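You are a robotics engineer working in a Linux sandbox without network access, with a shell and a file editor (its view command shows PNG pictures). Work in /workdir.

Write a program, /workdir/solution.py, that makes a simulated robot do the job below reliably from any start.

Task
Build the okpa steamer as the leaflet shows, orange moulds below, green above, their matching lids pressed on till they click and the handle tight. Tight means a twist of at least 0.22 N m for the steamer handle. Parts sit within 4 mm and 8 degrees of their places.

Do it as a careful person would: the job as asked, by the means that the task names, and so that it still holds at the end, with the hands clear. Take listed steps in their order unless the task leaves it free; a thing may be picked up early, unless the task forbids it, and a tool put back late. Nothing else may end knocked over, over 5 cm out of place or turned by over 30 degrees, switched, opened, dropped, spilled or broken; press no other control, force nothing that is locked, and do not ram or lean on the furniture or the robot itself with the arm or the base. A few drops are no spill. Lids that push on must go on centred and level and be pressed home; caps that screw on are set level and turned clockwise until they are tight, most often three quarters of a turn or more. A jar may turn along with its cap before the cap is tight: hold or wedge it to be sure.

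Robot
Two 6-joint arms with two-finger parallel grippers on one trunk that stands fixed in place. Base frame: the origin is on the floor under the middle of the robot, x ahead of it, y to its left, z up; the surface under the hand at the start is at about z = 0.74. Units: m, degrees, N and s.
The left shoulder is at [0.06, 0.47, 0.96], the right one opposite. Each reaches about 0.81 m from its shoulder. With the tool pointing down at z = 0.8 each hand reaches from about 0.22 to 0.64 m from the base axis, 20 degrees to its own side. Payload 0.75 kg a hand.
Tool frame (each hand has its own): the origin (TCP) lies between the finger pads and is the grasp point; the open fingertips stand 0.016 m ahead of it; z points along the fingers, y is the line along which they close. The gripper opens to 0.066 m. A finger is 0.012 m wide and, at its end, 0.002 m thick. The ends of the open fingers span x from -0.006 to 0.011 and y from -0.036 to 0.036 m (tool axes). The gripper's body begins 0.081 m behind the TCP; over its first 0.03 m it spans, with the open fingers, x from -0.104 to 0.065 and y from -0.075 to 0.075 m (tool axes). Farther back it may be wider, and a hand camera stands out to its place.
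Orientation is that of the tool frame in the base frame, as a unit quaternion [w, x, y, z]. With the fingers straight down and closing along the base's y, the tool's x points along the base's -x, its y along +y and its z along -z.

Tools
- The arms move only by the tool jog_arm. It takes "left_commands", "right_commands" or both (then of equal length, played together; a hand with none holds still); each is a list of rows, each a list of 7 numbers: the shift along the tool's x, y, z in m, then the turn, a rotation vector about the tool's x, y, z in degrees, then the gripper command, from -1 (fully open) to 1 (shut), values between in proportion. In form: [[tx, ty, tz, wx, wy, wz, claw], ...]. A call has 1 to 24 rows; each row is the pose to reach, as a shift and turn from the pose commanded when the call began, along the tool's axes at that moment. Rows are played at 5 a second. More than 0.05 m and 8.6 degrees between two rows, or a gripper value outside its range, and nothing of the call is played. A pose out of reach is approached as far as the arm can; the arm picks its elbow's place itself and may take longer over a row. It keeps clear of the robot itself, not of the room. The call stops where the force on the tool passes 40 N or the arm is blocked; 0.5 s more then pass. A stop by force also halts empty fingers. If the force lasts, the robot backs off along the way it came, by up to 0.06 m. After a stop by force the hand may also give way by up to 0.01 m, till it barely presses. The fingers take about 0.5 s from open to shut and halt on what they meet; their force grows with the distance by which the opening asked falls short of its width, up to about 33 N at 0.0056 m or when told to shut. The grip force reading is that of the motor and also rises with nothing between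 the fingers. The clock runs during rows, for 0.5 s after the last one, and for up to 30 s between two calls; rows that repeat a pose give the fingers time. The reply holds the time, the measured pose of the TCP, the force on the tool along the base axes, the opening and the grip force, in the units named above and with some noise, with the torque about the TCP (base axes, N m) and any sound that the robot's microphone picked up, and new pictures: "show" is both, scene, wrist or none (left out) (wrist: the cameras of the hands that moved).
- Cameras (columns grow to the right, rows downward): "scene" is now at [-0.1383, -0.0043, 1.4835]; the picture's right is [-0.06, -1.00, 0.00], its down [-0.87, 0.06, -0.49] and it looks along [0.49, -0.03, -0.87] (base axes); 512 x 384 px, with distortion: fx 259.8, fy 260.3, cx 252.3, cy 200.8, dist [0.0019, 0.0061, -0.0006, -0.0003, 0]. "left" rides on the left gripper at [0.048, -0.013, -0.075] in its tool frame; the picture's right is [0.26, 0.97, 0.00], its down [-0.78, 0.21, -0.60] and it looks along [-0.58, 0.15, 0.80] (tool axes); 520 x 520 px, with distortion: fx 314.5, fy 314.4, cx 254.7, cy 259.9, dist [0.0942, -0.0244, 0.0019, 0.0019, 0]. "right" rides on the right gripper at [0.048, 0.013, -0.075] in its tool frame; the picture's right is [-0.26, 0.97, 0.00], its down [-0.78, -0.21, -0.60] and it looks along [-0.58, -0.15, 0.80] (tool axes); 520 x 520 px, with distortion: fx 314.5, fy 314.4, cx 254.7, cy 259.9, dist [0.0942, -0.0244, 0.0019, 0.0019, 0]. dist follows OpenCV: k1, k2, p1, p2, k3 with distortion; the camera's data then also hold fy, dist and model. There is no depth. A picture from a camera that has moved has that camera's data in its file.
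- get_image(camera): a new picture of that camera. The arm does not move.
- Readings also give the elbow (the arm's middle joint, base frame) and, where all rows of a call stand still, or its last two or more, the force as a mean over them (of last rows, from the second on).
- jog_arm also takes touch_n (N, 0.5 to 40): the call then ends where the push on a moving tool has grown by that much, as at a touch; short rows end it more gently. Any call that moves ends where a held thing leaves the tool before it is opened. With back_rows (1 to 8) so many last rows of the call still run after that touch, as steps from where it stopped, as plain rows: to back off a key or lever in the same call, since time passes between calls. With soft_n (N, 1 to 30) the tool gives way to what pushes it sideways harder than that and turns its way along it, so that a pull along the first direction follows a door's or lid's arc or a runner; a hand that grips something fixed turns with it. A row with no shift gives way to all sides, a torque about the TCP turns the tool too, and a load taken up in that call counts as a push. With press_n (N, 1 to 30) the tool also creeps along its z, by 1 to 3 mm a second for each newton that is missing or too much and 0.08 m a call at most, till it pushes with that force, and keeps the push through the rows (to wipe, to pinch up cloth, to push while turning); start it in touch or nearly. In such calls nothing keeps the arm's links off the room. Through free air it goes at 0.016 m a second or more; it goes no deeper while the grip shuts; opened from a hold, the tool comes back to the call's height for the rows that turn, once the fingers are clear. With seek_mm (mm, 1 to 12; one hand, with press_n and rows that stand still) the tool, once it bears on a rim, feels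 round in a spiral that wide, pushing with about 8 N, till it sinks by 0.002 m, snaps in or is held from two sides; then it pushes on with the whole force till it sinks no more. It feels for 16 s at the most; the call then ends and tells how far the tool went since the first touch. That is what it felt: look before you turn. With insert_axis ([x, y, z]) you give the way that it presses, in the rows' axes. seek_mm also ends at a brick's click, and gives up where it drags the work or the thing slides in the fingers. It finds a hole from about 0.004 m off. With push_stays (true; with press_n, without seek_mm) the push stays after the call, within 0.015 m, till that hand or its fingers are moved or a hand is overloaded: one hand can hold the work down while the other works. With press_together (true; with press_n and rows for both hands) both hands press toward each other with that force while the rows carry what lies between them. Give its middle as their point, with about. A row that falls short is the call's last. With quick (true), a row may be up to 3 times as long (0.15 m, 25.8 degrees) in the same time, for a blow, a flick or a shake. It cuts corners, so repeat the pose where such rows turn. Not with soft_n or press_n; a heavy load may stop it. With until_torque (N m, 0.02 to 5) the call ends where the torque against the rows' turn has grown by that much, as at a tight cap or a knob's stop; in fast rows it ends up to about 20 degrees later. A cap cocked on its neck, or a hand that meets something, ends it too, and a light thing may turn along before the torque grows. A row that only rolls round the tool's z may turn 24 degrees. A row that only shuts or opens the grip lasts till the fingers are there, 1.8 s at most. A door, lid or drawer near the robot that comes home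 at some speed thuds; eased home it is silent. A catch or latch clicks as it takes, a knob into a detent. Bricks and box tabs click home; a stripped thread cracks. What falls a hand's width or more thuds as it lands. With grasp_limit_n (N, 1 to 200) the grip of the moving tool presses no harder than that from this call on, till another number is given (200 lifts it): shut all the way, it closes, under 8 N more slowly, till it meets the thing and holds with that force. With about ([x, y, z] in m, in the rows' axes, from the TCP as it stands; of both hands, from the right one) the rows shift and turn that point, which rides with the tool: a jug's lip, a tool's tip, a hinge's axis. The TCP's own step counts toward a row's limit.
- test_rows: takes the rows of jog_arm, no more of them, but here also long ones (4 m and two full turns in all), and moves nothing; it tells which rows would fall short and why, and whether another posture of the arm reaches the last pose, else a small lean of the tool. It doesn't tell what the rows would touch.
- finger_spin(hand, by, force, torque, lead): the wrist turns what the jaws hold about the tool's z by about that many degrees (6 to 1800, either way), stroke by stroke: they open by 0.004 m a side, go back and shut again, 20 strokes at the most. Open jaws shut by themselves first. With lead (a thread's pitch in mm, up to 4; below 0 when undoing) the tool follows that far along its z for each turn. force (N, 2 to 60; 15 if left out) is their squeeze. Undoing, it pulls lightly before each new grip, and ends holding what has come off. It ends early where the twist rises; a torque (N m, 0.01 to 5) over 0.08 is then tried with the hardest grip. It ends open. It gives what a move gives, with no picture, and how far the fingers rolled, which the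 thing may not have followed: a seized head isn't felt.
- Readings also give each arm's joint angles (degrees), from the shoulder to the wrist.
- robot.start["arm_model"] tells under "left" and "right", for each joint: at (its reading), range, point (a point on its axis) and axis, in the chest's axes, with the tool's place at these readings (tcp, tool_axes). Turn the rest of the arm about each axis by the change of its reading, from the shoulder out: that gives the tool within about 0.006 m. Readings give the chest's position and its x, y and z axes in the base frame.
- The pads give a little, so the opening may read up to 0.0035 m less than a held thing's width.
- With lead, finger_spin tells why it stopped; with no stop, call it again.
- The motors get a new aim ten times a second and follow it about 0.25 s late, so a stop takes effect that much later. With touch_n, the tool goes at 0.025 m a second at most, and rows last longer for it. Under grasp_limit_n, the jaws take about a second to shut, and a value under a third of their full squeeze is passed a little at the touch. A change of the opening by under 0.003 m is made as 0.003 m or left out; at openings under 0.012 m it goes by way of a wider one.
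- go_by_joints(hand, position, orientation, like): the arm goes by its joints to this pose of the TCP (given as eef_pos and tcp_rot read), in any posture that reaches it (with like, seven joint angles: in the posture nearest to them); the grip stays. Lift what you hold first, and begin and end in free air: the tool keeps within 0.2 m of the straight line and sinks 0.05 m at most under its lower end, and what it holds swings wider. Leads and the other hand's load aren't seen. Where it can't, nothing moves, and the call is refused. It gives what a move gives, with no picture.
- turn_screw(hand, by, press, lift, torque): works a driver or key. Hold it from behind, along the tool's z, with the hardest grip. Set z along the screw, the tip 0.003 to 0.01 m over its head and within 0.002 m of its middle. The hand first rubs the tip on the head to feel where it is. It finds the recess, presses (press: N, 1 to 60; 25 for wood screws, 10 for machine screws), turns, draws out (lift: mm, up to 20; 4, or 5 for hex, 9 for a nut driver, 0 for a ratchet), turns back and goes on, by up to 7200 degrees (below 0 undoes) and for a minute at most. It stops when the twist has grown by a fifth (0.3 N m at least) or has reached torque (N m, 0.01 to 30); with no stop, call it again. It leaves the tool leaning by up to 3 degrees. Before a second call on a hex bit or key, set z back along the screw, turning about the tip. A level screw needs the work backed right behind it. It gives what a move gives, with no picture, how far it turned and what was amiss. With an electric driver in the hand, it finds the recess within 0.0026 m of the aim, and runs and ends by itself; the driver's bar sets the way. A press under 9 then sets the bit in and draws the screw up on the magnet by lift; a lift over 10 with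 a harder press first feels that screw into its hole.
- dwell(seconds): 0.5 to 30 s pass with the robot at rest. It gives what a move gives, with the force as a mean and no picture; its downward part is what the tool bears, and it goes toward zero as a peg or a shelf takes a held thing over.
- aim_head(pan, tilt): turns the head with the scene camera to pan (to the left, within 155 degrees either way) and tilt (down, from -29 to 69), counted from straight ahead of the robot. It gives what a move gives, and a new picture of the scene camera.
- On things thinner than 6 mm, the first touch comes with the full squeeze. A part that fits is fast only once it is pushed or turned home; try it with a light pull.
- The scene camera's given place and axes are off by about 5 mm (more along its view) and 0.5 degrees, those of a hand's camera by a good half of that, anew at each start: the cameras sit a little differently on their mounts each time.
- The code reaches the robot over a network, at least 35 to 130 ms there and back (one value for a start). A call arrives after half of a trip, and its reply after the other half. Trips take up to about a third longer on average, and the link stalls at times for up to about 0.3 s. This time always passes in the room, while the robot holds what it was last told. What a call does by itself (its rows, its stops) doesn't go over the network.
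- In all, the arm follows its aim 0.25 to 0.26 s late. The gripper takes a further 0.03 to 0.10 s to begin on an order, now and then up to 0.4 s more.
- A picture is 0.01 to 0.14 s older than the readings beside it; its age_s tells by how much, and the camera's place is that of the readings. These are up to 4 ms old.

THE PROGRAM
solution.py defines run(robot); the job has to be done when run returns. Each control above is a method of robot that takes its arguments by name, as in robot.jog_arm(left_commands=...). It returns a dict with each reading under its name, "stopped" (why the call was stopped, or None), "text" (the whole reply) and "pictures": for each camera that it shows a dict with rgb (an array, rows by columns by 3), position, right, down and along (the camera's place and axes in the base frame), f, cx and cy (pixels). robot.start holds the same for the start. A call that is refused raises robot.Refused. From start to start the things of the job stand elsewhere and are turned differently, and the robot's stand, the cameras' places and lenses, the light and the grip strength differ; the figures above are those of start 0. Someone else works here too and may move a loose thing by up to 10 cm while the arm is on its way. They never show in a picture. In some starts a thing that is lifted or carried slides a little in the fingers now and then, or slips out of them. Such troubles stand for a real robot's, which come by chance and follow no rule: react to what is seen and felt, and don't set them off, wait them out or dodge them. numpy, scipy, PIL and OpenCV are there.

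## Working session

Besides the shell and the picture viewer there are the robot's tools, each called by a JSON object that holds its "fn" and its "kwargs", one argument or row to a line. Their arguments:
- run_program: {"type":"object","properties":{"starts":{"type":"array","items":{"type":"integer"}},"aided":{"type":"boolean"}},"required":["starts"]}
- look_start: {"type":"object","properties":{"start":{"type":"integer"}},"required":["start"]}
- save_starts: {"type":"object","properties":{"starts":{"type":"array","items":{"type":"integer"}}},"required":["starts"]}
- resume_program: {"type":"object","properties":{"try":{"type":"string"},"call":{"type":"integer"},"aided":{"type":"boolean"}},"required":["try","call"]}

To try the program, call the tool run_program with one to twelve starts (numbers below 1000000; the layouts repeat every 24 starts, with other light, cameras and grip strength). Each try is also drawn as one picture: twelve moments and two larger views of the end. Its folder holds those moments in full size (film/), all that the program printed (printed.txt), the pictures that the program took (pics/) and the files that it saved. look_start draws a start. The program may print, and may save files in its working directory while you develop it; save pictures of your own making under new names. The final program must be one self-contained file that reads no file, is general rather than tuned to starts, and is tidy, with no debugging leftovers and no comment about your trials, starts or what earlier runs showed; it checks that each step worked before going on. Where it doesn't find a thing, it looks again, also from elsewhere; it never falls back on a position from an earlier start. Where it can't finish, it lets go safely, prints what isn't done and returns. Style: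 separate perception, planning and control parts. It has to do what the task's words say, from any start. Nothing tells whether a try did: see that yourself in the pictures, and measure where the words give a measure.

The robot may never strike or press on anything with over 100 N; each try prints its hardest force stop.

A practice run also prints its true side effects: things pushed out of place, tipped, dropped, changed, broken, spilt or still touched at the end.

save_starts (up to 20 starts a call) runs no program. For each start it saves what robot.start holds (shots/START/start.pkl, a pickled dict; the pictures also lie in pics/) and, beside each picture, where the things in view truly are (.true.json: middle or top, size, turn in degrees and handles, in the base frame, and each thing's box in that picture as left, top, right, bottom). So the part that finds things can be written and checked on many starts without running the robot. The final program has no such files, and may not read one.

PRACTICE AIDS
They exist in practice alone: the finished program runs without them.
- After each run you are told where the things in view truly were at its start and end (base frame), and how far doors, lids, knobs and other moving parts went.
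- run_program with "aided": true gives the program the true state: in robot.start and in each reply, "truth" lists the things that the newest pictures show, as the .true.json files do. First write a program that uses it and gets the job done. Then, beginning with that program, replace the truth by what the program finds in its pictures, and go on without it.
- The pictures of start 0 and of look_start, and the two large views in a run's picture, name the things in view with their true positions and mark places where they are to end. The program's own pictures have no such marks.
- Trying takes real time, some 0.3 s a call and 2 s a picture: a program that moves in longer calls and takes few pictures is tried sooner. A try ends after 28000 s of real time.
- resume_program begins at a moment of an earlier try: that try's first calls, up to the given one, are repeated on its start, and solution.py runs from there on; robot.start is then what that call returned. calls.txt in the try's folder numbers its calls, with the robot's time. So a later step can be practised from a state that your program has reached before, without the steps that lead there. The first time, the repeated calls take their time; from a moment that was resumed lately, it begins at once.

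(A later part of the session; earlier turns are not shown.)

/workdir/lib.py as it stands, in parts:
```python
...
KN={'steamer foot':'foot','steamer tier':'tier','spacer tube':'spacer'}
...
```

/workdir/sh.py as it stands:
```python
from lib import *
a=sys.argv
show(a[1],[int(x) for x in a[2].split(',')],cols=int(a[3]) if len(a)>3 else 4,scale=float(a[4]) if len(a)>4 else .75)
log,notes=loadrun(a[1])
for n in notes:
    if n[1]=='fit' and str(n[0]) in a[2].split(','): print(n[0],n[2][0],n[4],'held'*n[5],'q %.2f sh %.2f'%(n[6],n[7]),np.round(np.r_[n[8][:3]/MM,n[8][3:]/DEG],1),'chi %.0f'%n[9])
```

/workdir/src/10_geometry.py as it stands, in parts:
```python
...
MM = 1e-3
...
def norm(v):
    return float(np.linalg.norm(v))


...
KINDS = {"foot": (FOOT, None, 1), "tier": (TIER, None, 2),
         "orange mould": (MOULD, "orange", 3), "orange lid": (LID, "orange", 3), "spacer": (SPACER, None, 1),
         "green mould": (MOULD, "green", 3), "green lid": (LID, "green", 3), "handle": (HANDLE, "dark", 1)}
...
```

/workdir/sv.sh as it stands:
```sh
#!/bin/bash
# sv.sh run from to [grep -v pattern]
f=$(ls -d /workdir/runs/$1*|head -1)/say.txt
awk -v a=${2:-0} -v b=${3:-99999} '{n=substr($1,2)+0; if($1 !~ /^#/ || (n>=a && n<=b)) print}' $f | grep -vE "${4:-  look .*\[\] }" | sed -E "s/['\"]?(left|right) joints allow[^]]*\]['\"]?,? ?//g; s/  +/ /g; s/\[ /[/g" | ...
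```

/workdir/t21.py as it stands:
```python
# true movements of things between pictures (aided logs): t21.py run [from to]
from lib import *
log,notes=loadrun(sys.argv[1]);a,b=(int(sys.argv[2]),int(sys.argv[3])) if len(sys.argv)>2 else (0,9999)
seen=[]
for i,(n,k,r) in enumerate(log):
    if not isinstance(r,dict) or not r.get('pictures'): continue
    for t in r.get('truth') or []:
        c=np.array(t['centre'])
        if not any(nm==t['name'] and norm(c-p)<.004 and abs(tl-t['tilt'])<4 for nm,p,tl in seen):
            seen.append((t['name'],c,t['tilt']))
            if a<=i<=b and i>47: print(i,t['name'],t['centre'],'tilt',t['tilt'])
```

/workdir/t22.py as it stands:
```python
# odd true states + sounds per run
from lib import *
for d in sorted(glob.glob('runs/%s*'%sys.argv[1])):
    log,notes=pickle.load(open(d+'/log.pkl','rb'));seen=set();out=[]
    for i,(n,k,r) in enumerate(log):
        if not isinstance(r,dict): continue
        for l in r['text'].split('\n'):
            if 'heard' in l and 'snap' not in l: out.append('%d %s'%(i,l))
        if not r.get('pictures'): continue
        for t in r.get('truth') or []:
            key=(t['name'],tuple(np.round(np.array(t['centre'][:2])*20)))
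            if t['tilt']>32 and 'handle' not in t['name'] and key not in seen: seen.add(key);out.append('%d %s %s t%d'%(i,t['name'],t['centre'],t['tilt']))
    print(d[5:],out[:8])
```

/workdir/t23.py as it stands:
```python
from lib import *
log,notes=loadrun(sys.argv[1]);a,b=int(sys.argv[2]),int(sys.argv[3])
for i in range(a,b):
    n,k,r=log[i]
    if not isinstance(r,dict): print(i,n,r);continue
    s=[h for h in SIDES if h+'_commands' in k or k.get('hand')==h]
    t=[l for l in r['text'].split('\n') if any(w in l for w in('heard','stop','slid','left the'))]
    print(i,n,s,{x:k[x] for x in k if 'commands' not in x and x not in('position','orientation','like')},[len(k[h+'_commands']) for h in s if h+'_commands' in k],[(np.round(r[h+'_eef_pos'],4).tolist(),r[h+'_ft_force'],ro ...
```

{"fn": "run_program", "kwargs": {
  "starts": [216,217,219,221,222,225,229,230,231,232,233,234],
  "aided": true
}}

```text
start 216: the program ran to its end; ended at 1796 s after 823 calls; force stops 0; side effects: none; picture: runs/023_start216/film.png
truly, at the start (base frame, m): steamer foot middle [0.456, -0.049, 0.815], turned -93.0 degrees; steamer tier middle [0.504, 0.328, 0.761], turned -169.0 degrees; orange mould middle [0.285, 0.379, 0.773], turned -35.0 degrees; orange mould middle [0.318, 0.26, 0.773], turned -177.0 degrees; orange mould middle [0.285, 0.151, 0.773], turned 104.0 degrees; steamer tier middle [0.49, -0.473, 0.761], turned -4.0 degrees; green mould middle [0.336, -0.443, 0.773], turned -91.0 degrees; green mould middle [0.279, -0.354, 0.773], turned 153.0 degrees; green mould middle [0.474, -0.206, 0.773], turned -160.0 degrees; spacer tube middle [0.596, 0.038, 0.765], turned 160.0 degrees; orange lid middle [0.59, 0.137, 0.761], turned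 -173.0 degrees; orange lid middle [0.484, 0.145, 0.761], turned -92.0 degrees; orange lid middle [0.398, 0.104, 0.758], turned -21.0 degrees; green lid middle [0.293, -0.122, 0.752], turned -126.0 degrees; green lid middle [0.288, 0.02, 0.752], turned 66.0 degrees; green lid middle [0.661, -0.206, 0.752], turned -21.0 degrees
truly, at the end (base frame, m): steamer foot middle [0.45, -0.061, 0.815], turned -98.0 degrees; steamer tier middle [0.45, -0.061, 0.861], turned 69.0 degrees; orange mould middle [0.496, -0.022, 0.779], turned 129.0 degrees; orange mould middle [0.393, -0.04, 0.779], turned 118.0 degrees; steamer tier middle [0.45, -0.061, 0.786], turned 70.0 degrees; green mould middle [0.459, -0.12, 0.854], turned -38.0 degrees; green mould middle [0.393, -0.04, 0.854], turned -177.0 degrees; green mould middle [0.496, -0.022, 0.854], turned -177.0 degrees; orange lid middle [0.496, -0.022, 0.809], turned -162.0 degrees; orange lid middle [0.393, -0.04, 0.809], turned -152.0 degrees; green lid middle [0.459, -0.12, 0.884], turned -171.0 degrees; green lid middle [0.393, -0.04, 0.884], turned 65.0 degrees; green lid middle [0.496, -0.022, 0.884], turned -9.0 degrees; steamer handle middle [0.45, -0.061, 0.908], turned -165.0 degrees; upper tier board middle [0.435, -0.335, 0.744], turned -90.0 degrees; lower tier board middle [0.443, 0.255, 0.744], turned -92.0 degrees
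The steamer is built and its handle is tight.
calls 824 real 3615 cpu 292 MB 218

start 217: the program ran to its end; ended at 1804 s after 829 calls; force stops 0; side effects: none; picture: runs/023_start217/film.png
truly, at the start (base frame, m): steamer foot middle [0.515, 0.101, 0.815], turned -79.0 degrees; steamer tier middle [0.548, 0.529, 0.761], turned -77.0 degrees; orange mould middle [0.362, 0.62, 0.764], turned 144.0 degrees; orange mould middle [0.355, 0.465, 0.773], turned 139.0 degrees; orange mould middle [0.424, 0.275, 0.773], turned 129.0 degrees; steamer tier middle [0.613, -0.289, 0.761], turned 132.0 degrees; green mould middle [0.408, -0.38, 0.764], turned -27.0 degrees; green mould middle [0.308, -0.2, 0.77], turned -148.0 degrees; green mould middle [0.333, -0.085, 0.773], turned -67.0 degrees; spacer tube middle [0.686, 0.18, 0.765], turned 62.0 degrees; orange lid middle [0.615, 0.374, 0.761], turned -12.0 degrees; orange lid middle [0.648, 0.27, 0.759], turned -162.0 degrees; orange lid middle [0.319, 0.243, 0.758], turned 113.0 degrees; green lid middle [0.462, -0.064, 0.761], turned -168.0 degrees; green lid middle [0.362, 0.155, 0.752], turned -94.0 degrees; green lid middle [0.338, 0.024, 0.752], turned 1.0 degrees
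truly, at the end (base frame, m): steamer foot middle [0.505, 0.107, 0.815], turned -92.0 degrees; steamer tier middle [0.504, 0.108, 0.786], turned -103.0 degrees; orange mould middle [0.488, 0.166, 0.779], turned 87.0 degrees; orange mould middle [0.463, 0.065, 0.779], turned 135.0 degrees; steamer tier middle [0.505, 0.108, 0.861], turned 137.0 degrees; green mould middle [0.464, 0.064, 0.854], turned -177.0 degrees; green mould middle [0.563, 0.094, 0.854], turned -94.0 degrees; green mould middle [0.488, 0.165, 0.854], turned -56.0 degrees; orange lid middle [0.488, 0.166, 0.809], turned -47.0 degrees; orange lid middle [0.463, 0.065, 0.809], turned 131.0 degrees; green lid middle [0.464, 0.064, 0.884], turned 168.0 degrees; green lid middle [0.488, 0.165, 0.884], turned -92.0 degrees; green lid middle [0.563, 0.094, 0.884], turned 10.0 degrees; steamer handle middle [0.505, 0.107, 0.908], turned 177.0 degrees; lower tier board middle [0.472, 0.397, 0.744], turned -88.0 degrees; upper tier board middle [0.485, -0.185, 0.744], turned -90.0 degrees
The steamer is built and its handle is tight.
calls 830 real 3628 cpu 250 MB 212

start 219: the program ran to its end; ended at 1937 s after 863 calls; force stops 0; side effects: none; picture: runs/023_start219/film.png
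truly, at the start (base frame, m): steamer foot middle [0.509, 0.075, 0.815], turned -5.0 degrees; steamer tier middle [0.507, 0.488, 0.761], turned 73.0 degrees; orange mould middle [0.29, 0.55, 0.764], turned -83.0 degrees; orange mould middle [0.307, 0.367, 0.773], turned -90.0 degrees; orange mould middle [0.582, 0.225, 0.773], turned -156.0 degrees; steamer tier middle [0.528, -0.271, 0.761], turned -88.0 degrees; green mould middle [0.332, -0.459, 0.764], turned -174.0 degrees; green mould middle [0.335, -0.248, 0.773], turned -88.0 degrees; green mould middle [0.333, -0.16, 0.773], turned -88.0 degrees; spacer tube middle [0.502, 0.3, 0.774], turned 134.0 degrees; orange lid middle [0.308, 0.015, 0.752], turned -70.0 degrees; orange lid middle [0.311, 0.285, 0.761], turned -158.0 degrees; orange lid middle [0.32, 0.11, 0.752], turned 136.0 degrees; green lid middle [0.615, -0.111, 0.761], turned 52.0 degrees; green lid middle [0.297, -0.081, 0.757], turned -76.0 degrees; green lid middle [0.459, -0.123, 0.761], turned 105.0 degrees
truly, at the end (base frame, m): steamer foot middle [0.486, 0.09, 0.815], turned -23.0 degrees; steamer tier middle [0.486, 0.09, 0.786], turned 17.0 degrees; orange mould middle [0.468, 0.148, 0.779], turned -170.0 degrees; orange mould middle [0.445, 0.046, 0.779], turned 175.0 degrees; steamer tier middle [0.486, 0.09, 0.861], turned 18.0 degrees; green mould middle [0.446, 0.046, 0.854], turned -4.0 degrees; green mould middle [0.467, 0.148, 0.854], turned 4.0 degrees; green mould middle [0.544, 0.076, 0.854], turned -60.0 degrees; orange lid middle [0.468, 0.148, 0.809], turned 108.0 degrees; orange lid middle [0.445, 0.046, 0.809], turned 79.0 degrees; green lid middle [0.446, 0.046, 0.884], turned 57.0 degrees; green lid middle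 [0.467, 0.148, 0.884], turned -84.0 degrees; green lid middle [0.544, 0.076, 0.884], turned 106.0 degrees; steamer handle middle [0.486, 0.09, 0.908], turned 135.0 degrees; lower tier board middle [0.435, 0.355, 0.744], turned -90.0 degrees; upper tier board middle [0.463, -0.233, 0.744], turned -88.0 degrees
The steamer is built and its handle is tight.
calls 864 real 3765 cpu 269 MB 219

start 221: the program ran to its end; ended at 1926 s after 886 calls; force stops 0; side effects: none; picture: runs/023_start221/film.png
truly, at the start (base frame, m): steamer foot middle [0.494, 0.027, 0.815], turned 96.0 degrees; steamer tier middle [0.546, 0.443, 0.761], turned 180.0 degrees; orange mould middle [0.327, 0.458, 0.77], turned -45.0 degrees; orange mould middle [0.323, 0.07, 0.764], turned -2.0 degrees; orange mould middle [0.347, 0.306, 0.773], turned -57.0 degrees; steamer tier middle [0.67, -0.352, 0.761], turned -54.0 degrees; green mould middle [0.371, -0.441, 0.773], turned -16.0 degrees; green mould middle [0.393, -0.314, 0.773], turned -83.0 degrees; green mould middle [0.329, -0.204, 0.77], turned -168.0 degrees; spacer tube middle [0.412, 0.479, 0.765], turned -171.0 degrees; orange lid middle [0.617, 0.176, 0.761], turned 9.0 degrees; orange lid middle [0.529, 0.197, 0.761], turned -90.0 degrees; orange lid middle [0.443, 0.197, 0.761], turned -90.0 degrees; green lid middle [0.568, -0.177, 0.761], turned -80.0 degrees; green lid middle [0.316, -0.077, 0.752], turned 99.0 degrees; green lid middle [0.465, -0.185, 0.761], turned -83.0 degrees
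truly, at the end (base frame, m): steamer foot middle [0.478, 0.044, 0.815], turned 92.0 degrees; steamer tier middle [0.478, 0.044, 0.861], turned 141.0 degrees; orange mould middle [0.439, -0.002, 0.779], turned -94.0 degrees; orange mould middle [0.457, 0.1, 0.779], turned -109.0 degrees; steamer tier middle [0.478, 0.044, 0.786], turned 20.0 degrees; green mould middle [0.457, 0.1, 0.854], turned 165.0 degrees; green mould middle [0.441, -0.002, 0.854], turned -73.0 degrees; green mould middle [0.537, 0.035, 0.854], turned -134.0 degrees; orange lid middle [0.439, -0.002, 0.809], turned -131.0 degrees; orange lid middle [0.457, 0.1, 0.809], turned -123.0 degrees; green lid middle [0.537, 0.035, 0.884], turned -130.0 degrees; green lid middle [0.457, 0.1, 0.884], turned 95.0 degrees; green lid middle [0.441, -0.002, 0.884], turned -77.0 degrees; steamer handle middle [0.478, 0.044, 0.908], turned 141.0 degrees; lower tier board middle [0.485, 0.305, 0.744], turned -90.0 degrees; upper tier board middle [0.519, -0.287, 0.744], turned -83.0 degrees
The steamer is built and its handle is tight.
calls 887 real 3964 cpu 292 MB 214

start 222: the program ran to its end; ended at 1833 s after 842 calls; force stops 0; side effects: none; picture: runs/023_start222/film.png
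truly, at the start (base frame, m): steamer foot middle [0.469, -0.016, 0.815], turned -80.0 degrees; steamer tier middle [0.491, 0.363, 0.761], turned -77.0 degrees; orange mould middle [0.314, 0.418, 0.768], turned -7.0 degrees; orange mould middle [0.287, 0.295, 0.773], turned -67.0 degrees; orange mould middle [0.283, 0.208, 0.773], turned -23.0 degrees; steamer tier middle [0.455, -0.433, 0.761], turned -89.0 degrees; green mould middle [0.291, -0.501, 0.764], turned -140.0 degrees; green mould middle [0.422, -0.224, 0.773], turned -31.0 degrees; green mould middle [0.297, -0.111, 0.764], turned 164.0 degrees; spacer tube middle [0.289, 0.073, 0.765], turned -148.0 degrees; orange lid middle [0.597, 0.153, 0.761], turned 6.0 degrees; orange lid middle [0.45, 0.141, 0.761], turned -24.0 degrees; orange lid middle [0.305, -0.019, 0.752], turned -144.0 degrees; green lid middle [0.562, -0.215, 0.761], turned 94.0 degrees; green lid middle [0.338, -0.234, 0.761], turned -170.0 degrees; green lid middle [0.662, -0.132, 0.752], turned 138.0 degrees
truly, at the end (base frame, m): steamer foot middle [0.47, -0.013, 0.815], turned -86.0 degrees; steamer tier middle [0.47, -0.013, 0.786], turned 147.0 degrees; orange mould middle [0.438, -0.063, 0.779], turned -176.0 degrees; orange mould middle [0.443, 0.04, 0.779], turned 3.0 degrees; steamer tier middle [0.471, -0.013, 0.861], turned -93.0 degrees; green mould middle [0.531, -0.015, 0.854], turned 137.0 degrees; green mould middle [0.438, -0.062, 0.854], turned -4.0 degrees; green mould middle [0.444, 0.04, 0.854], turned 164.0 degrees; orange lid middle [0.443, 0.04, 0.809], turned -35.0 degrees; orange lid middle [0.438, -0.063, 0.809], turned -143.0 degrees; green lid middle [0.444, 0.04, 0.884], turned 100.0 degrees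; green lid middle [0.438, -0.062, 0.884], turned 171.0 degrees; green lid middle [0.531, -0.015, 0.884], turned 147.0 degrees; steamer handle middle [0.47, -0.013, 0.908], turned 161.0 degrees; upper tier board middle [0.435, -0.335, 0.744], turned -90.0 degrees; lower tier board middle [0.435, 0.255, 0.744], turned -90.0 degrees
The steamer is built and its handle is tight.
calls 843 real 3626 cpu 280 MB 219

start 225: the program ran to its end; ended at 1858 s after 827 calls; force stops 0; side effects: none; picture: runs/023_start225/film.png
truly, at the start (base frame, m): steamer foot middle [0.515, 0.01, 0.815], turned -90.0 degrees; steamer tier middle [0.56, 0.424, 0.761], turned -152.0 degrees; orange mould middle [0.367, 0.46, 0.77], turned 11.0 degrees; orange mould middle [0.338, 0.331, 0.773], turned 158.0 degrees; orange mould middle [0.361, 0.186, 0.773], turned 70.0 degrees; steamer tier middle [0.6, -0.342, 0.761], turned -101.0 degrees; green mould middle [0.378, -0.413, 0.773], turned -176.0 degrees; green mould middle [0.348, 0.029, 0.764], turned -31.0 degrees; green mould middle [0.402, -0.277, 0.773], turned 58.0 degrees; spacer tube middle [0.295, 0.206, 0.765], turned 136.0 degrees; orange lid middle [0.681, 0.102, 0.752], turned 95.0 degrees; orange lid middle [0.529, 0.2, 0.761], turned -90.0 degrees; orange lid middle [0.45, 0.159, 0.759], turned 24.0 degrees; green lid middle [0.656, -0.161, 0.759], turned -39.0 degrees; green lid middle [0.547, -0.165, 0.761], turned -133.0 degrees; green lid middle [0.443, -0.177, 0.761], turned -90.0 degrees
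truly, at the end (base frame, m): steamer foot middle [0.515, 0.016, 0.815], turned -101.0 degrees; steamer tier middle [0.515, 0.015, 0.861], turned 88.0 degrees; orange mould middle [0.548, 0.065, 0.779], turned -117.0 degrees; orange mould middle [0.454, 0.019, 0.779], turned 100.0 degrees; steamer tier middle [0.515, 0.016, 0.786], turned -34.0 degrees; green mould middle [0.544, -0.038, 0.854], turned 60.0 degrees; green mould middle [0.547, 0.066, 0.854], turned -41.0 degrees; green mould middle [0.455, 0.017, 0.854], turned 99.0 degrees; orange lid middle [0.548, 0.065, 0.809], turned 48.0 degrees; orange lid middle [0.454, 0.019, 0.809], turned -111.0 degrees; green lid middle [0.547, 0.066, 0.884], turned -11.0 degrees; green lid middle [0.544, -0.038, 0.884], turned -132.0 degrees; green lid middle [0.455, 0.017, 0.884], turned -72.0 degrees; steamer handle middle [0.515, 0.016, 0.908], turned -147.0 degrees; lower tier board middle [0.486, 0.308, 0.744], turned -90.0 degrees; upper tier board middle [0.485, -0.285, 0.744], turned -90.0 degrees
The steamer is built and its handle is tight.
calls 828 real 3723 cpu 297 MB 212

start 229: the program ran to its end; ended at 1810 s after 841 calls; force stops 0; side effects: none; picture: runs/023_start229/film.png
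truly, at the start (base frame, m): steamer foot middle [0.495, 0.016, 0.815], turned -77.0 degrees; steamer tier middle [0.549, 0.345, 0.761], turned -90.0 degrees; orange mould middle [0.457, 0.533, 0.764], turned 152.0 degrees; orange mould middle [0.388, 0.322, 0.773], turned 71.0 degrees; orange mould middle [0.414, 0.202, 0.773], turned 93.0 degrees; steamer tier middle [0.603, -0.373, 0.761], turned 101.0 degrees; green mould middle [0.364, -0.495, 0.764], turned 60.0 degrees; green mould middle [0.335, -0.295, 0.773], turned -90.0 degrees; green mould middle [0.416, -0.382, 0.773], turned -176.0 degrees; spacer tube middle [0.343, 0.109, 0.765], turned 61.0 degrees; orange lid middle [0.615, 0.197, 0.761], turned -90.0 degrees; orange lid middle [0.529, 0.197, 0.761], turned -90.0 degrees; orange lid middle [0.315, -0.076, 0.752], turned -51.0 degrees; green lid middle [0.703, -0.127, 0.752], turned 50.0 degrees; green lid middle [0.516, -0.137, 0.76], turned 24.0 degrees; green lid middle [0.374, -0.182, 0.761], turned 119.0 degrees
truly, at the end (base frame, m): steamer foot middle [0.487, 0.025, 0.815], turned -83.0 degrees; steamer tier middle [0.487, 0.025, 0.786], turned -95.0 degrees; orange mould middle [0.453, -0.023, 0.779], turned -102.0 degrees; orange mould middle [0.463, 0.08, 0.779], turned 68.0 degrees; steamer tier middle [0.488, 0.026, 0.861], turned 144.0 degrees; green mould middle [0.463, 0.081, 0.854], turned -96.0 degrees; green mould middle [0.547, 0.019, 0.854], turned 140.0 degrees; green mould middle [0.453, -0.023, 0.854], turned -150.0 degrees; orange lid middle [0.463, 0.08, 0.809], turned -109.0 degrees; orange lid middle [0.453, -0.023, 0.809], turned -97.0 degrees; green lid middle [0.547, 0.019, 0.884], turned 49.0 degrees;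 green lid middle [0.463, 0.081, 0.884], turned 3.0 degrees; green lid middle [0.453, -0.023, 0.884], turned 110.0 degrees; steamer handle middle [0.487, 0.025, 0.908], turned 141.0 degrees; upper tier board middle [0.463, -0.282, 0.744], turned -90.0 degrees; lower tier board middle [0.485, 0.305, 0.744], turned -90.0 degrees
The steamer is built and its handle is tight.
calls 842 real 3619 cpu 275 MB 214

start 230: the program ran to its end; ended at 1860 s after 835 calls; force stops 0; side effects: none; picture: runs/023_start230/film.png
truly, at the start (base frame, m): steamer foot middle [0.516, 0.028, 0.815], turned -90.0 degrees; steamer tier middle [0.541, 0.401, 0.761], turned 58.0 degrees; orange mould middle [0.328, 0.457, 0.77], turned 149.0 degrees; orange mould middle [0.357, 0.317, 0.773], turned -90.0 degrees; orange mould middle [0.518, 0.169, 0.773], turned 178.0 degrees; steamer tier middle [0.618, -0.378, 0.761], turned 64.0 degrees; green mould middle [0.357, -0.351, 0.773], turned -145.0 degrees; green mould middle [0.33, -0.029, 0.764], turned 146.0 degrees; green mould middle [0.442, -0.354, 0.773], turned 3.0 degrees; spacer tube middle [0.294, 0.302, 0.765], turned -50.0 degrees; orange lid middle [0.649, 0.186, 0.761], turned -66.0 degrees; orange lid middle [0.365, 0.089, 0.752], turned -100.0 degrees; orange lid middle [0.341, 0.188, 0.761], turned 97.0 degrees; green lid middle [0.659, -0.09, 0.752], turned 16.0 degrees; green lid middle [0.352, -0.26, 0.761], turned -89.0 degrees; green lid middle [0.465, -0.139, 0.759], turned -74.0 degrees
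truly, at the end (base frame, m): steamer foot middle [0.504, 0.045, 0.815], turned -97.0 degrees; steamer tier middle [0.504, 0.045, 0.786], turned 34.0 degrees; orange mould middle [0.478, -0.009, 0.779], turned -8.0 degrees; orange mould middle [0.47, 0.095, 0.779], turned 112.0 degrees; steamer tier middle [0.504, 0.045, 0.861], turned 157.0 degrees; green mould middle [0.564, 0.052, 0.854], turned -22.0 degrees; green mould middle [0.467, 0.092, 0.854], turned 121.0 degrees; green mould middle [0.481, -0.01, 0.854], turned 25.0 degrees; orange lid middle [0.478, -0.009, 0.809], turned -128.0 degrees; orange lid middle [0.47, 0.095, 0.809], turned 73.0 degrees; green lid middle [0.467, 0.092, 0.884], turned -1.0 degrees; green lid middle [0.481, -0.01, 0.884], turned -169.0 degrees; green lid middle [0.564, 0.052, 0.884], turned -77.0 degrees; steamer handle middle [0.504, 0.045, 0.908], turned 131.0 degrees; lower tier board middle [0.485, 0.305, 0.744], turned -90.0 degrees; upper tier board middle [0.485, -0.285, 0.744], turned -90.0 degrees
The steamer is built and its handle is tight.
calls 836 real 3871 cpu 293 MB 213

start 231: the program ran to its end; ended at 1763 s after 809 calls; force stops 0; side effects: none; picture: runs/023_start231/film.png
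truly, at the start (base frame, m): steamer foot middle [0.54, -0.036, 0.815], turned -69.0 degrees; steamer tier middle [0.562, 0.357, 0.761], turned -149.0 degrees; orange mould middle [0.334, 0.409, 0.77], turned -52.0 degrees; orange mould middle [0.303, 0.251, 0.769], turned -174.0 degrees; orange mould middle [0.378, 0.049, 0.764], turned 84.0 degrees; steamer tier middle [0.549, -0.375, 0.761], turned -90.0 degrees; green mould middle [0.378, -0.074, 0.764], turned 99.0 degrees; green mould middle [0.308, -0.425, 0.77], turned -134.0 degrees; green mould middle [0.307, -0.214, 0.77], turned 139.0 degrees; spacer tube middle [0.311, 0.033, 0.765], turned 6.0 degrees; orange lid middle [0.615, 0.147, 0.761], turned -90.0 degrees; orange lid middle [0.529, 0.147, 0.761], turned -90.0 degrees; orange lid middle [0.443, 0.147, 0.761], turned -90.0 degrees; green lid middle [0.72, -0.26, 0.752], turned 104.0 degrees; green lid middle [0.529, -0.227, 0.761], turned -90.0 degrees; green lid middle [0.443, -0.21, 0.761], turned 170.0 degrees
truly, at the end (base frame, m): steamer foot middle [0.528, -0.042, 0.815], turned -68.0 degrees; steamer tier middle [0.527, -0.042, 0.861], turned 102.0 degrees; orange mould middle [0.469, -0.054, 0.779], turned 175.0 degrees; orange mould middle [0.544, 0.017, 0.779], turned 27.0 degrees; steamer tier middle [0.527, -0.041, 0.786], turned -137.0 degrees; green mould middle [0.546, 0.016, 0.854], turned 119.0 degrees; green mould middle [0.567, -0.087, 0.854], turned 124.0 degrees; green mould middle [0.469, -0.054, 0.854], turned 55.0 degrees; orange lid middle [0.469, -0.054, 0.809], turned -98.0 degrees; orange lid middle [0.544, 0.017, 0.809], turned -105.0 degrees; green lid middle [0.546, 0.016, 0.884], turned 145.0 degrees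; green lid middle [0.567, -0.087, 0.884], turned -62.0 degrees; green lid middle [0.469, -0.054, 0.884], turned -175.0 degrees; steamer handle middle [0.528, -0.042, 0.908], turned -85.0 degrees; upper tier board middle [0.485, -0.335, 0.744], turned -90.0 degrees; lower tier board middle [0.485, 0.255, 0.744], turned -90.0 degrees
The steamer is built and its handle is tight.
calls 810 real 3663 cpu 263 MB 214

start 232: the program ran to its end; ended at 2026 s after 907 calls; force stops 0; side effects: none; picture: runs/023_start232/film.png
truly, at the start (base frame, m): steamer foot middle [0.502, -0.03, 0.815], turned -138.0 degrees; steamer tier middle [0.482, 0.39, 0.761], turned 119.0 degrees; orange mould middle [0.288, 0.463, 0.764], turned -57.0 degrees; orange mould middle [0.305, 0.338, 0.773], turned -14.0 degrees; orange mould middle [0.283, -0.12, 0.764], turned -59.0 degrees; steamer tier middle [0.579, -0.425, 0.761], turned 160.0 degrees; green mould middle [0.393, -0.41, 0.773], turned 50.0 degrees; green mould middle [0.364, -0.53, 0.764], turned 23.0 degrees; green mould middle [0.291, -0.228, 0.773], turned -179.0 degrees; spacer tube middle [0.38, 0.143, 0.774], turned -123.0 degrees; orange lid middle [0.593, 0.153, 0.761], turned 66.0 degrees; orange lid middle [0.329, -0.022, 0.752], turned 3.0 degrees; orange lid middle [0.3, 0.125, 0.761], turned 122.0 degrees; green lid middle [0.565, -0.208, 0.761], turned 0.0 degrees; green lid middle [0.41, -0.218, 0.761], turned 107.0 degrees; green lid middle [0.692, -0.18, 0.752], turned 87.0 degrees
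truly, at the end (base frame, m): steamer foot middle [0.502, -0.031, 0.815], turned -141.0 degrees; steamer tier middle [0.502, -0.031, 0.861], turned -22.0 degrees; orange mould middle [0.523, 0.025, 0.779], turned 31.0 degrees; orange mould middle [0.443, -0.042, 0.779], turned -77.0 degrees; steamer tier middle [0.502, -0.032, 0.786], turned -140.0 degrees; green mould middle [0.524, 0.025, 0.854], turned -63.0 degrees; green mould middle [0.539, -0.078, 0.854], turned -37.0 degrees; green mould middle [0.443, -0.04, 0.854], turned 149.0 degrees; orange lid middle [0.523, 0.025, 0.809], turned 60.0 degrees; orange lid middle [0.443, -0.042, 0.809], turned 131.0 degrees; green lid middle [0.539, -0.078, 0.884], turned 51.0 degrees; green lid middle [0.443, -0.04, 0.884], turned 115.0 degrees; green lid middle [0.524, 0.025, 0.884], turned 90.0 degrees; steamer handle middle [0.502, -0.031, 0.908], turned 170.0 degrees; upper tier board middle [0.435, -0.335, 0.744], turned -90.0 degrees; lower tier board middle [0.432, 0.258, 0.744], turned -89.0 degrees
The steamer is built and its handle is tight.
calls 908 real 4025 cpu 319 MB 216

start 233: the program ran to its end; ended at 2152 s after 1024 calls; force stops 0; side effects: none; picture: runs/023_start233/film.png
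truly, at the start (base frame, m): steamer foot middle [0.525, -0.148, 0.815], turned -84.0 degrees; steamer tier middle [0.565, 0.203, 0.761], turned -13.0 degrees; orange mould middle [0.307, 0.158, 0.77], turned -159.0 degrees; orange mould middle [0.369, -0.148, 0.764], turned 53.0 degrees; orange mould middle [0.391, 0.309, 0.764], turned -148.0 degrees; steamer tier middle [0.633, -0.556, 0.761], turned -176.0 degrees; green mould middle [0.423, -0.369, 0.773], turned 149.0 degrees; green mould middle [0.523, -0.325, 0.769], turned -129.0 degrees; green mould middle [0.422, -0.488, 0.773], turned 144.0 degrees; spacer tube middle [0.3, 0.265, 0.765], turned -134.0 degrees; orange lid middle [0.579, 0.017, 0.761], turned -179.0 degrees; orange lid middle [0.403, 0.137, 0.761], turned -112.0 degrees; orange lid middle [0.325, 0.001, 0.761], turned 145.0 degrees; green lid middle [0.695, -0.277, 0.752], turned -14.0 degrees; green lid middle [0.333, -0.282, 0.752], turned 71.0 degrees; green lid middle [0.764, -0.397, 0.752], turned -136.0 degrees
truly, at the end (base frame, m): steamer foot middle [0.52, -0.15, 0.815], turned -94.0 degrees; steamer tier middle [0.52, -0.15, 0.861], turned -24.0 degrees; orange mould middle [0.461, -0.158, 0.779], turned 45.0 degrees; orange mould middle [0.543, -0.095, 0.779], turned 28.0 degrees; steamer tier middle [0.52, -0.151, 0.786], turned -143.0 degrees; green mould middle [0.461, -0.156, 0.854], turned 176.0 degrees; green mould middle [0.545, -0.094, 0.854], turned -134.0 degrees; green mould middle [0.555, -0.198, 0.854], turned 143.0 degrees; orange lid middle [0.543, -0.095, 0.809], turned 179.0 degrees; orange lid middle [0.461, -0.158, 0.809], turned 95.0 degrees; green lid middle [0.545, -0.094, 0.884], turned -23.0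 degrees; green lid middle [0.461, -0.156, 0.884], turned 78.0 degrees; green lid middle [0.555, -0.198, 0.884], turned -118.0 degrees; steamer handle middle [0.52, -0.15, 0.908], turned 98.0 degrees; upper tier board middle [0.485, -0.485, 0.744], turned -90.0 degrees
The steamer is built and its handle is tight.
calls 1025 real 4107 cpu 316 MB 214

start 234: the program ran to its end; ended at 1833 s after 838 calls; force stops 0; side effects: none; picture: runs/023_start234/film.png
truly, at the start (base frame, m): steamer foot middle [0.562, 0.086, 0.815], turned 12.0 degrees; steamer tier middle [0.555, 0.428, 0.761], turned -89.0 degrees; orange mould middle [0.44, 0.662, 0.764], turned -107.0 degrees; orange mould middle [0.306, 0.405, 0.768], turned -83.0 degrees; orange mould middle [0.353, 0.253, 0.773], turned -156.0 degrees; steamer tier middle [0.583, -0.318, 0.761], turned -106.0 degrees; green mould middle [0.398, -0.245, 0.773], turned 127.0 degrees; green mould middle [0.302, -0.206, 0.769], turned 8.0 degrees; green mould middle [0.336, -0.348, 0.768], turned -91.0 degrees; spacer tube middle [0.526, 0.283, 0.774], turned 99.0 degrees; orange lid middle [0.646, 0.251, 0.761], turned 96.0 degrees; orange lid middle [0.461, 0.275, 0.761], turned -90.0 degrees; orange lid middle [0.338, 0.155, 0.752], turned -160.0 degrees; green lid middle [0.612, -0.123, 0.761], turned 51.0 degrees; green lid middle [0.529, -0.077, 0.761], turned -90.0 degrees; green lid middle [0.383, -0.1, 0.761], turned -144.0 degrees
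truly, at the end (base frame, m): steamer foot middle [0.549, 0.101, 0.815], turned 0.0 degrees; steamer tier middle [0.548, 0.102, 0.786], turned 157.0 degrees; orange mould middle [0.513, 0.15, 0.779], turned 143.0 degrees; orange mould middle [0.525, 0.046, 0.779], turned 106.0 degrees; steamer tier middle [0.549, 0.102, 0.861], turned -84.0 degrees; green mould middle [0.514, 0.15, 0.854], turned -112.0 degrees; green mould middle [0.609, 0.108, 0.854], turned -18.0 degrees; green mould middle [0.525, 0.047, 0.854], turned 96.0 degrees; orange lid middle [0.513, 0.15, 0.809], turned -121.0 degrees; orange lid middle [0.525, 0.046, 0.809], turned -171.0 degrees; green lid middle [0.525, 0.047, 0.884], turned 76.0 degrees; green lid middle [0.514, 0.15, 0.884], turned -151.0 degrees; green lid middle [0.609, 0.108, 0.884], turned -177.0 degrees; steamer handle middle [0.549, 0.101, 0.908], turned 72.0 degrees; lower tier board middle [0.492, 0.386, 0.744], turned -89.0 degrees; upper tier board middle [0.485, -0.185, 0.744], turned -90.0 degrees
The steamer is built and its handle is tight.
calls 839 real 3561 cpu 249 MB 213
```

```bash
cd /workdir; export OMP_NUM_THREADS=1 OPENBLAS_NUM_THREADS=1; grep -H "SETBACK\|STOPPED\|resync\|Traceback" runs/023_start*/say.txt | cut -c14-150; python t22.py 023 | cut -c1-200; cat > t28.py <<'E'
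# board movements
from lib import *
for pre in sys.argv[1:]:
  for d in sorted(glob.glob(f'runs/{pre}*')):
    log,notes=pickle.load(open(d+'/log.pkl','rb'));last={};out=[]
    for i,(n,k,r) in enumerate(log):
        if not isinstance(r,dict) or not r.get('pictures'): continue
        for t in r.get('truth') or []:
            if t['name'] in KN or t['name'] in KINDS or 'handle' in t['name']: continue
            c=np.array(t['centre']);o=last.get(t['name'])
            if o is not None and (norm(c-o[0])>.003 or abs(t['yaw']-o[1])>1.5): out.append('#%d-%d %s %s %d'%(o[2],i,t['name'][:5],np.round((c-o[0])/MM).astype(int).tolist(),t['yaw']-o[1]))
            last[t['name']]=(c,t['yaw'],i)
    print(d[5:],out)
E
python t28.py 022 023
```

```text
t217/say.txt:#230 STOPPED left ['stopped in row 6 (left hand): the held thing left the tool; the commanded pose is now the measured one',
t217/say.txt:#230 SETBACK Setback('the arm was stopped')
t217/say.txt:#233 resync left [ 0.08  0.2   0.1   0.02 -0.04  0.03]
t221/say.txt:#391 resync left [-0.31 -0.16 -0.04  1.74  0.2  -2.15]
t232/say.txt:#86 SETBACK Setback('the orange mould is not where it was')
t232/say.txt:#225 SETBACK NoClick('the orange lid does not click')
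t232/say.txt:#252 SETBACK SteamerMoved('the steamer is not where it was')
t233/say.txt:#131 SETBACK Setback('the orange mould is not where it was')
023_start216 []
023_start217 []
023_start219 []
023_start221 []
023_start222 []
023_start225 []
023_start229 []
023_start230 []
023_start231 []
023_start232 []
023_start233 []
023_start234 []
022_start194 []
022_start196 []
022_start199 []
022_start200 []
022_start202 []
022_start203 []
022_start204 []
022_start211 []
022_start212 []
022_start213 []
022_start214 []
022_start215 []
023_start216 []
023_start217 []
023_start219 []
023_start221 []
023_start222 []
023_start225 []
023_start229 []
023_start230 []
023_start231 []
023_start232 []
023_start233 []
023_start234 []
```

```bash
cd /workdir; export OMP_NUM_THREADS=1 OPENBLAS_NUM_THREADS=1; W=130 ./sv.sh 023_start217 222 245; python t21.py 023_start217 222 245; echo; W=150 ./sv.sh 023_start232 203 285 | grep -v "inspect orange"; python t21.py 023_start232 203 285
```

```text
#223 inspect orange mould [0.77, 0.73, 0.73, 0.78, 0.7, 0.75, 0.73, 0.77] 207 207
#223 inspect orange mould [0.76, 0.83, 0.7, 0.78, 0.7, 0.79, 0.76, 0.77] 170 170
#223 inspect orange mould [0.76, 0.76, 0.7, 0.76, 0.69, 0.76, 0.8, 0.79] 206 206
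#223 ===== spacer left 0.6
#226 approach spacer left lean 40 roll 0 moved [-0.8 -0. -0. -0. -0. 0. ]
#228 pick err [0.5 -0.1 -0.3 0. 0.2 -0.1]
#229 width 0.0208
#230 STOPPED left ['stopped in row 6 (left hand): the held thing left the tool; the commanded pose is now the measured one', 'stop
#230 SETBACK Setback('the arm was stopped')
#233 resync left [0.08 0.2 0.1 0.02 -0.04 0.03]
#239 find_again spacer [0.69 0.18 0.74] was [0.69 0.17 0.78]
#239 ===== spacer left 0.7
#241 approach spacer left lean 40 roll 0 moved [-0.4 0.4 0.6 0. -0.2 -0. ]
#243 pick err [0.6 0.4 -0.3 0. 0.3 -0. ]
#244 width 0.0203

#204 look ['l', 'r'] [('orange mould', 0), ('orange mould', 0), ('orange lid', 0), ('orange lid', 0)] 6
#204 released [2.7 -2.7 -2.6 -0. -0.5 -0. ] 0
#204 ===== orange lid left 0.2
#207 approach orange lid left lean 35 roll -0 moved [-1.1 -0.5 0.9 -0.2 -0.2 0. ]
#209 pick err [-0.2 -0.3 1.1 0.3 -0.2 -0.4]
#210 width 0.0163
#212 grip change [-0. 0.1 -0.5 0. 0.2 -0. ] 0.8926675488702055
#216 look ['r', 'l'] [('orange mould', 0), ('orange lid', 0), ('orange lid', 0)] 6
#216 hover [-0.3 -1. 114.3 -0.2 -0.5 -0. ]
#220 look ['r', 'l'] [('orange lid', 0), ('orange lid', 0), ('orange mould', 0)] 6
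#220 entry [-1. 0.3 10.9 0.1 -0. -0. ] [0.1 -0.7 11.4 0. -0.1 -0. ]
#221 down [1.4 -1.3 5.5 -0.6 -0.4 0. ]
#222 pushed 8 [1.9 -0.2 3.8 -0.8 -0.2 0. ] [1.3, -2.0, 14.2] 0.0163 []
#223 pushed 8 [2.2 0.2 3.3 -0.7 -0.2 0. ] [-3.1, 2.0, 20.9] 0.0163 []
#224 pushed 3 [2.5 0.2 3. -0.8 -0.3 0. ] [3.7, -3.3, 25.7] 0.0163 []
#225 SETBACK NoClick('the orange lid does not click')
#231 stop orange lid [0.31 -0.12 0.74] tilt 0
#236 entry [-0.1 1.3 14.9 0.3 0.1 0. ] [-0.8 0.6 15.3 -1.8 1.9 -0. ]
#237 down [1. -0.1 1.8 -0.2 -0. -0. ]
#238 pushed 1 [1.1 -0.1 -0.4 -0.2 -0. -0. ] [-0.8, 4.5, 2.1] 0.016 []
#242 released [-2.6 -0.5 -1.4 -0.1 -0.2 -0. ] 0.9004371590283062
#252 SETBACK SteamerMoved('the steamer is not where it was')
#256 ===== orange lid left 0.1
#260 approach orange lid left lean 25 roll -0 moved [-0.5 -0. -0.3 0.1 0.3 -0. ]
#262 pick err [-0.8 0.1 -0.3 0. -0. 0.1]
#263 width 0.0163
#265 grip change [-1. 0.5 0. -0.9 -0.2 0.4] 0.8635485153276845
#268 hover [1.9 2.3 110.8 0.4 0.1 -0. ]
#271 entry [-0.1 0.4 10.3 0.2 -0.2 -0. ] [0.1 0.1 10.1 0.1 -0.1 -0. ]
#272 down [-1. -0.4 0.8 -0.1 0.1 0. ]
#273 pushed 8 [-0.2 0.9 -1.2 -0. 0.4 -0. ] [-5.3, 5.9, 11.3] 0.0163 []
#274 pushed 8 [0.1 1. -2.4 -0. 0.2 -0. ] [-4.0, 5.0, 19.2] 0.0163 []
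#275 pushed 3 [0.4 1.7 -3.2 -0.2 0.3 0. ] [3.8, -2.6, 22.4] 0.0163 ['heard: snap']
#279 released [0.6 0.3 -1.4 -0.9 0.5 -0. ] 0.9079345377724239
204 orange mould [0.519, 0.028, 0.779] tilt 0
204 orange mould [0.443, -0.045, 0.779] tilt 0
204 orange mould [0.543, -0.073, 0.779] tilt 0
204 orange lid [0.543, -0.073, 0.809] tilt 0
204 orange lid [0.443, -0.045, 0.809] tilt 0
212 orange lid [0.592, 0.154, 0.796] tilt 0
216 orange lid [0.534, 0.019, 0.923] tilt 0
220 orange lid [0.533, 0.019, 0.82] tilt 1
231 orange lid [0.294, 0.458, 1.004] tilt 23
236 orange lid [0.308, -0.119, 0.769] tilt 3
242 orange lid [0.306, -0.121, 0.752] tilt 0
265 orange lid [0.305, -0.121, 0.787] tilt 1
268 orange lid [0.524, 0.028, 0.919] tilt 1
271 orange lid [0.522, 0.026, 0.819] tilt 0
279 orange lid [0.519, 0.027, 0.809] tilt 0
```

```bash
cd /workdir; export OMP_NUM_THREADS=1 OPENBLAS_NUM_THREADS=1; W=150 ./sv.sh 023_start232 160 204; python t21.py 023_start232 160 204;  python sh.py 023_start232 195,204 4 .75 | cut -c1-100
```

```text
#160 pick err [-0.9 -0.3 0. -0.2 0.1 0.2]
#161 width 0.0163
#163 grip change [-0.9 -0.2 -0.5 0.3 -0.1 -0.1] 0.8487888095020579
#167 hover [-0.4 -2.2 109. -0.1 0. -0. ]
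#171 entry [0.7 0.3 12.3 0.1 -0.2 0. ] [0.8 0.4 12.4 -0. -0.4 0. ]
#172 down [-0.1 -1.3 0.6 -0.1 -0.3 0. ]
#173 pushed 8 [-1.9 -0.9 -1.8 -0.3 0. -0. ] [-4.2, -5.4, 10.8] 0.0163 []
#174 pushed 8 [-1.8 -0.7 -2.6 -0.2 -0. -0. ] [2.8, 1.2, 18.4] 0.0163 []
#175 pushed 3 [-1.9 -0.9 -3.8 -0.2 0.1 -0. ] [0.7, 0.1, 20.8] 0.0163 ['heard: snap']
#179 released [0.5 0.5 -0.3 -0.2 -0. -0. ] 0.8123588336029238
#179 ===== orange lid right 0.1
#181 approach orange lid right lean 25 roll -0 moved [-0.1 -0.4 0.5 0. -0. -0. ]
#183 pick err [1.3 -0.3 0.7 0. -0. -0.2]
#184 width 0.0163
#186 grip change [-0.2 -0.3 -0.3 0.3 -0. -0.2] 0.8537751002518195
#193 hover [-0.3 -0.3 107.5 0.1 0.4 0. ]
#196 entry [-0.1 0.4 10. -0.2 0.2 0. ] [-0.2 0.5 9.5 -0.2 0.1 0. ]
#197 down [0.1 -0.1 0.6 -0. -0. 0. ]
#198 pushed 8 [0.5 -1.3 -2.2 0.1 0. -0. ] [-0.5, 0.5, 10.1] 0.0163 []
#199 pushed 8 [1. -1.7 -3. 0.2 0. -0. ] [1.5, 2.2, 19.6] 0.0163 []
#200 pushed 3 [0.9 -1.8 -3.7 0.1 0. -0. ] [2.6, 1.9, 19.8] 0.0163 ['heard: snap']
#204 look ['l', 'r'] [('orange mould', 0), ('orange mould', 0), ('orange lid', 0), ('orange lid', 0)] 6
#204 released [2.7 -2.7 -2.6 -0. -0.5 -0. ] 0
#204 ===== orange lid left 0.2
163 orange lid [0.3, 0.126, 0.797] tilt 0
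167 orange lid [0.441, -0.029, 0.918] tilt 0
171 orange lid [0.442, -0.026, 0.821] tilt 0
179 orange lid [0.443, -0.029, 0.809] tilt 0
186 orange lid [0.33, -0.022, 0.785] tilt 0
193 orange lid [0.531, -0.084, 0.916] tilt 1
196 orange lid [0.531, -0.083, 0.819] tilt 0
204 orange mould [0.519, 0.028, 0.779] tilt 0
204 orange mould [0.443, -0.045, 0.779] tilt 0
204 orange mould [0.543, -0.073, 0.779] tilt 0
204 orange lid [0.543, -0.073, 0.809] tilt 0
204 orange lid [0.443, -0.045, 0.809] tilt 0
204 l foot  q 0.82 sh 0.45 [ 0.2 -0.  -1.   0.6  0.4  0. ] chi 0
204 l tier  q 0.76 sh 0.57 [ 0.5 -0.9 -0.3  0.1  0.9 -3.4] chi 1
204 r tier  q 0.71 sh 0.30 [-0.9  0.1  0.2  0.3 -0.5 -1.1] chi 2
```

```bash
cd /workdir; export OMP_NUM_THREADS=1 OPENBLAS_NUM_THREADS=1; python t23.py 023_start232 196 205 | cut -c1-200; python sh.py 023_start232 196,204 4 .75 >/dev/null
```

```text
196 jog_arm ['left', 'right'] {'show': 'wrist'} [1, 1] [([0.3411, 0.1165, 0.9758], [-1.5, 4.2, 0.9], 0.0656)] []
197 jog_arm ['right'] {'show': 'none'} [6] [([0.5293, -0.0782, 0.8257], [-1.3, 0.9, 4.2], 0.0163)] []
198 jog_arm ['right'] {'show': 'none'} [3] [([0.5297, -0.0794, 0.8229], [-0.5, 0.5, 10.1], 0.0163)] []
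199 jog_arm ['right'] {'show': 'none'} [3] [([0.5301, -0.0799, 0.8221], [1.5, 2.2, 19.6], 0.0163)] []
200 jog_arm ['right'] {'show': 'none'} [3] [([0.53, -0.0799, 0.8214], [2.6, 1.9, 19.8], 0.0163)] ['heard: snap']
201 jog_arm ['right'] {'show': 'none'} [3] [([0.5298, -0.0797, 0.8218], [0.0, -0.4, 0.5], 0.0163)] []
202 jog_arm ['right'] {'show': 'none'} [2] [([0.5311, -0.0811, 0.8221], [-0.6, -0.2, -0.4], 0.0314)] []
203 jog_arm ['right'] {'show': 'none'} [9] [([0.5152, -0.1012, 0.8748], [10.5, 8.2, -3.3], 0.0314)] []
204 jog_arm ['left', 'right'] {'show': 'wrist'} [1, 1] [([0.341, 0.1158, 0.9755], [-0.4, 2.5, 1.1], 0.0656)] []
```

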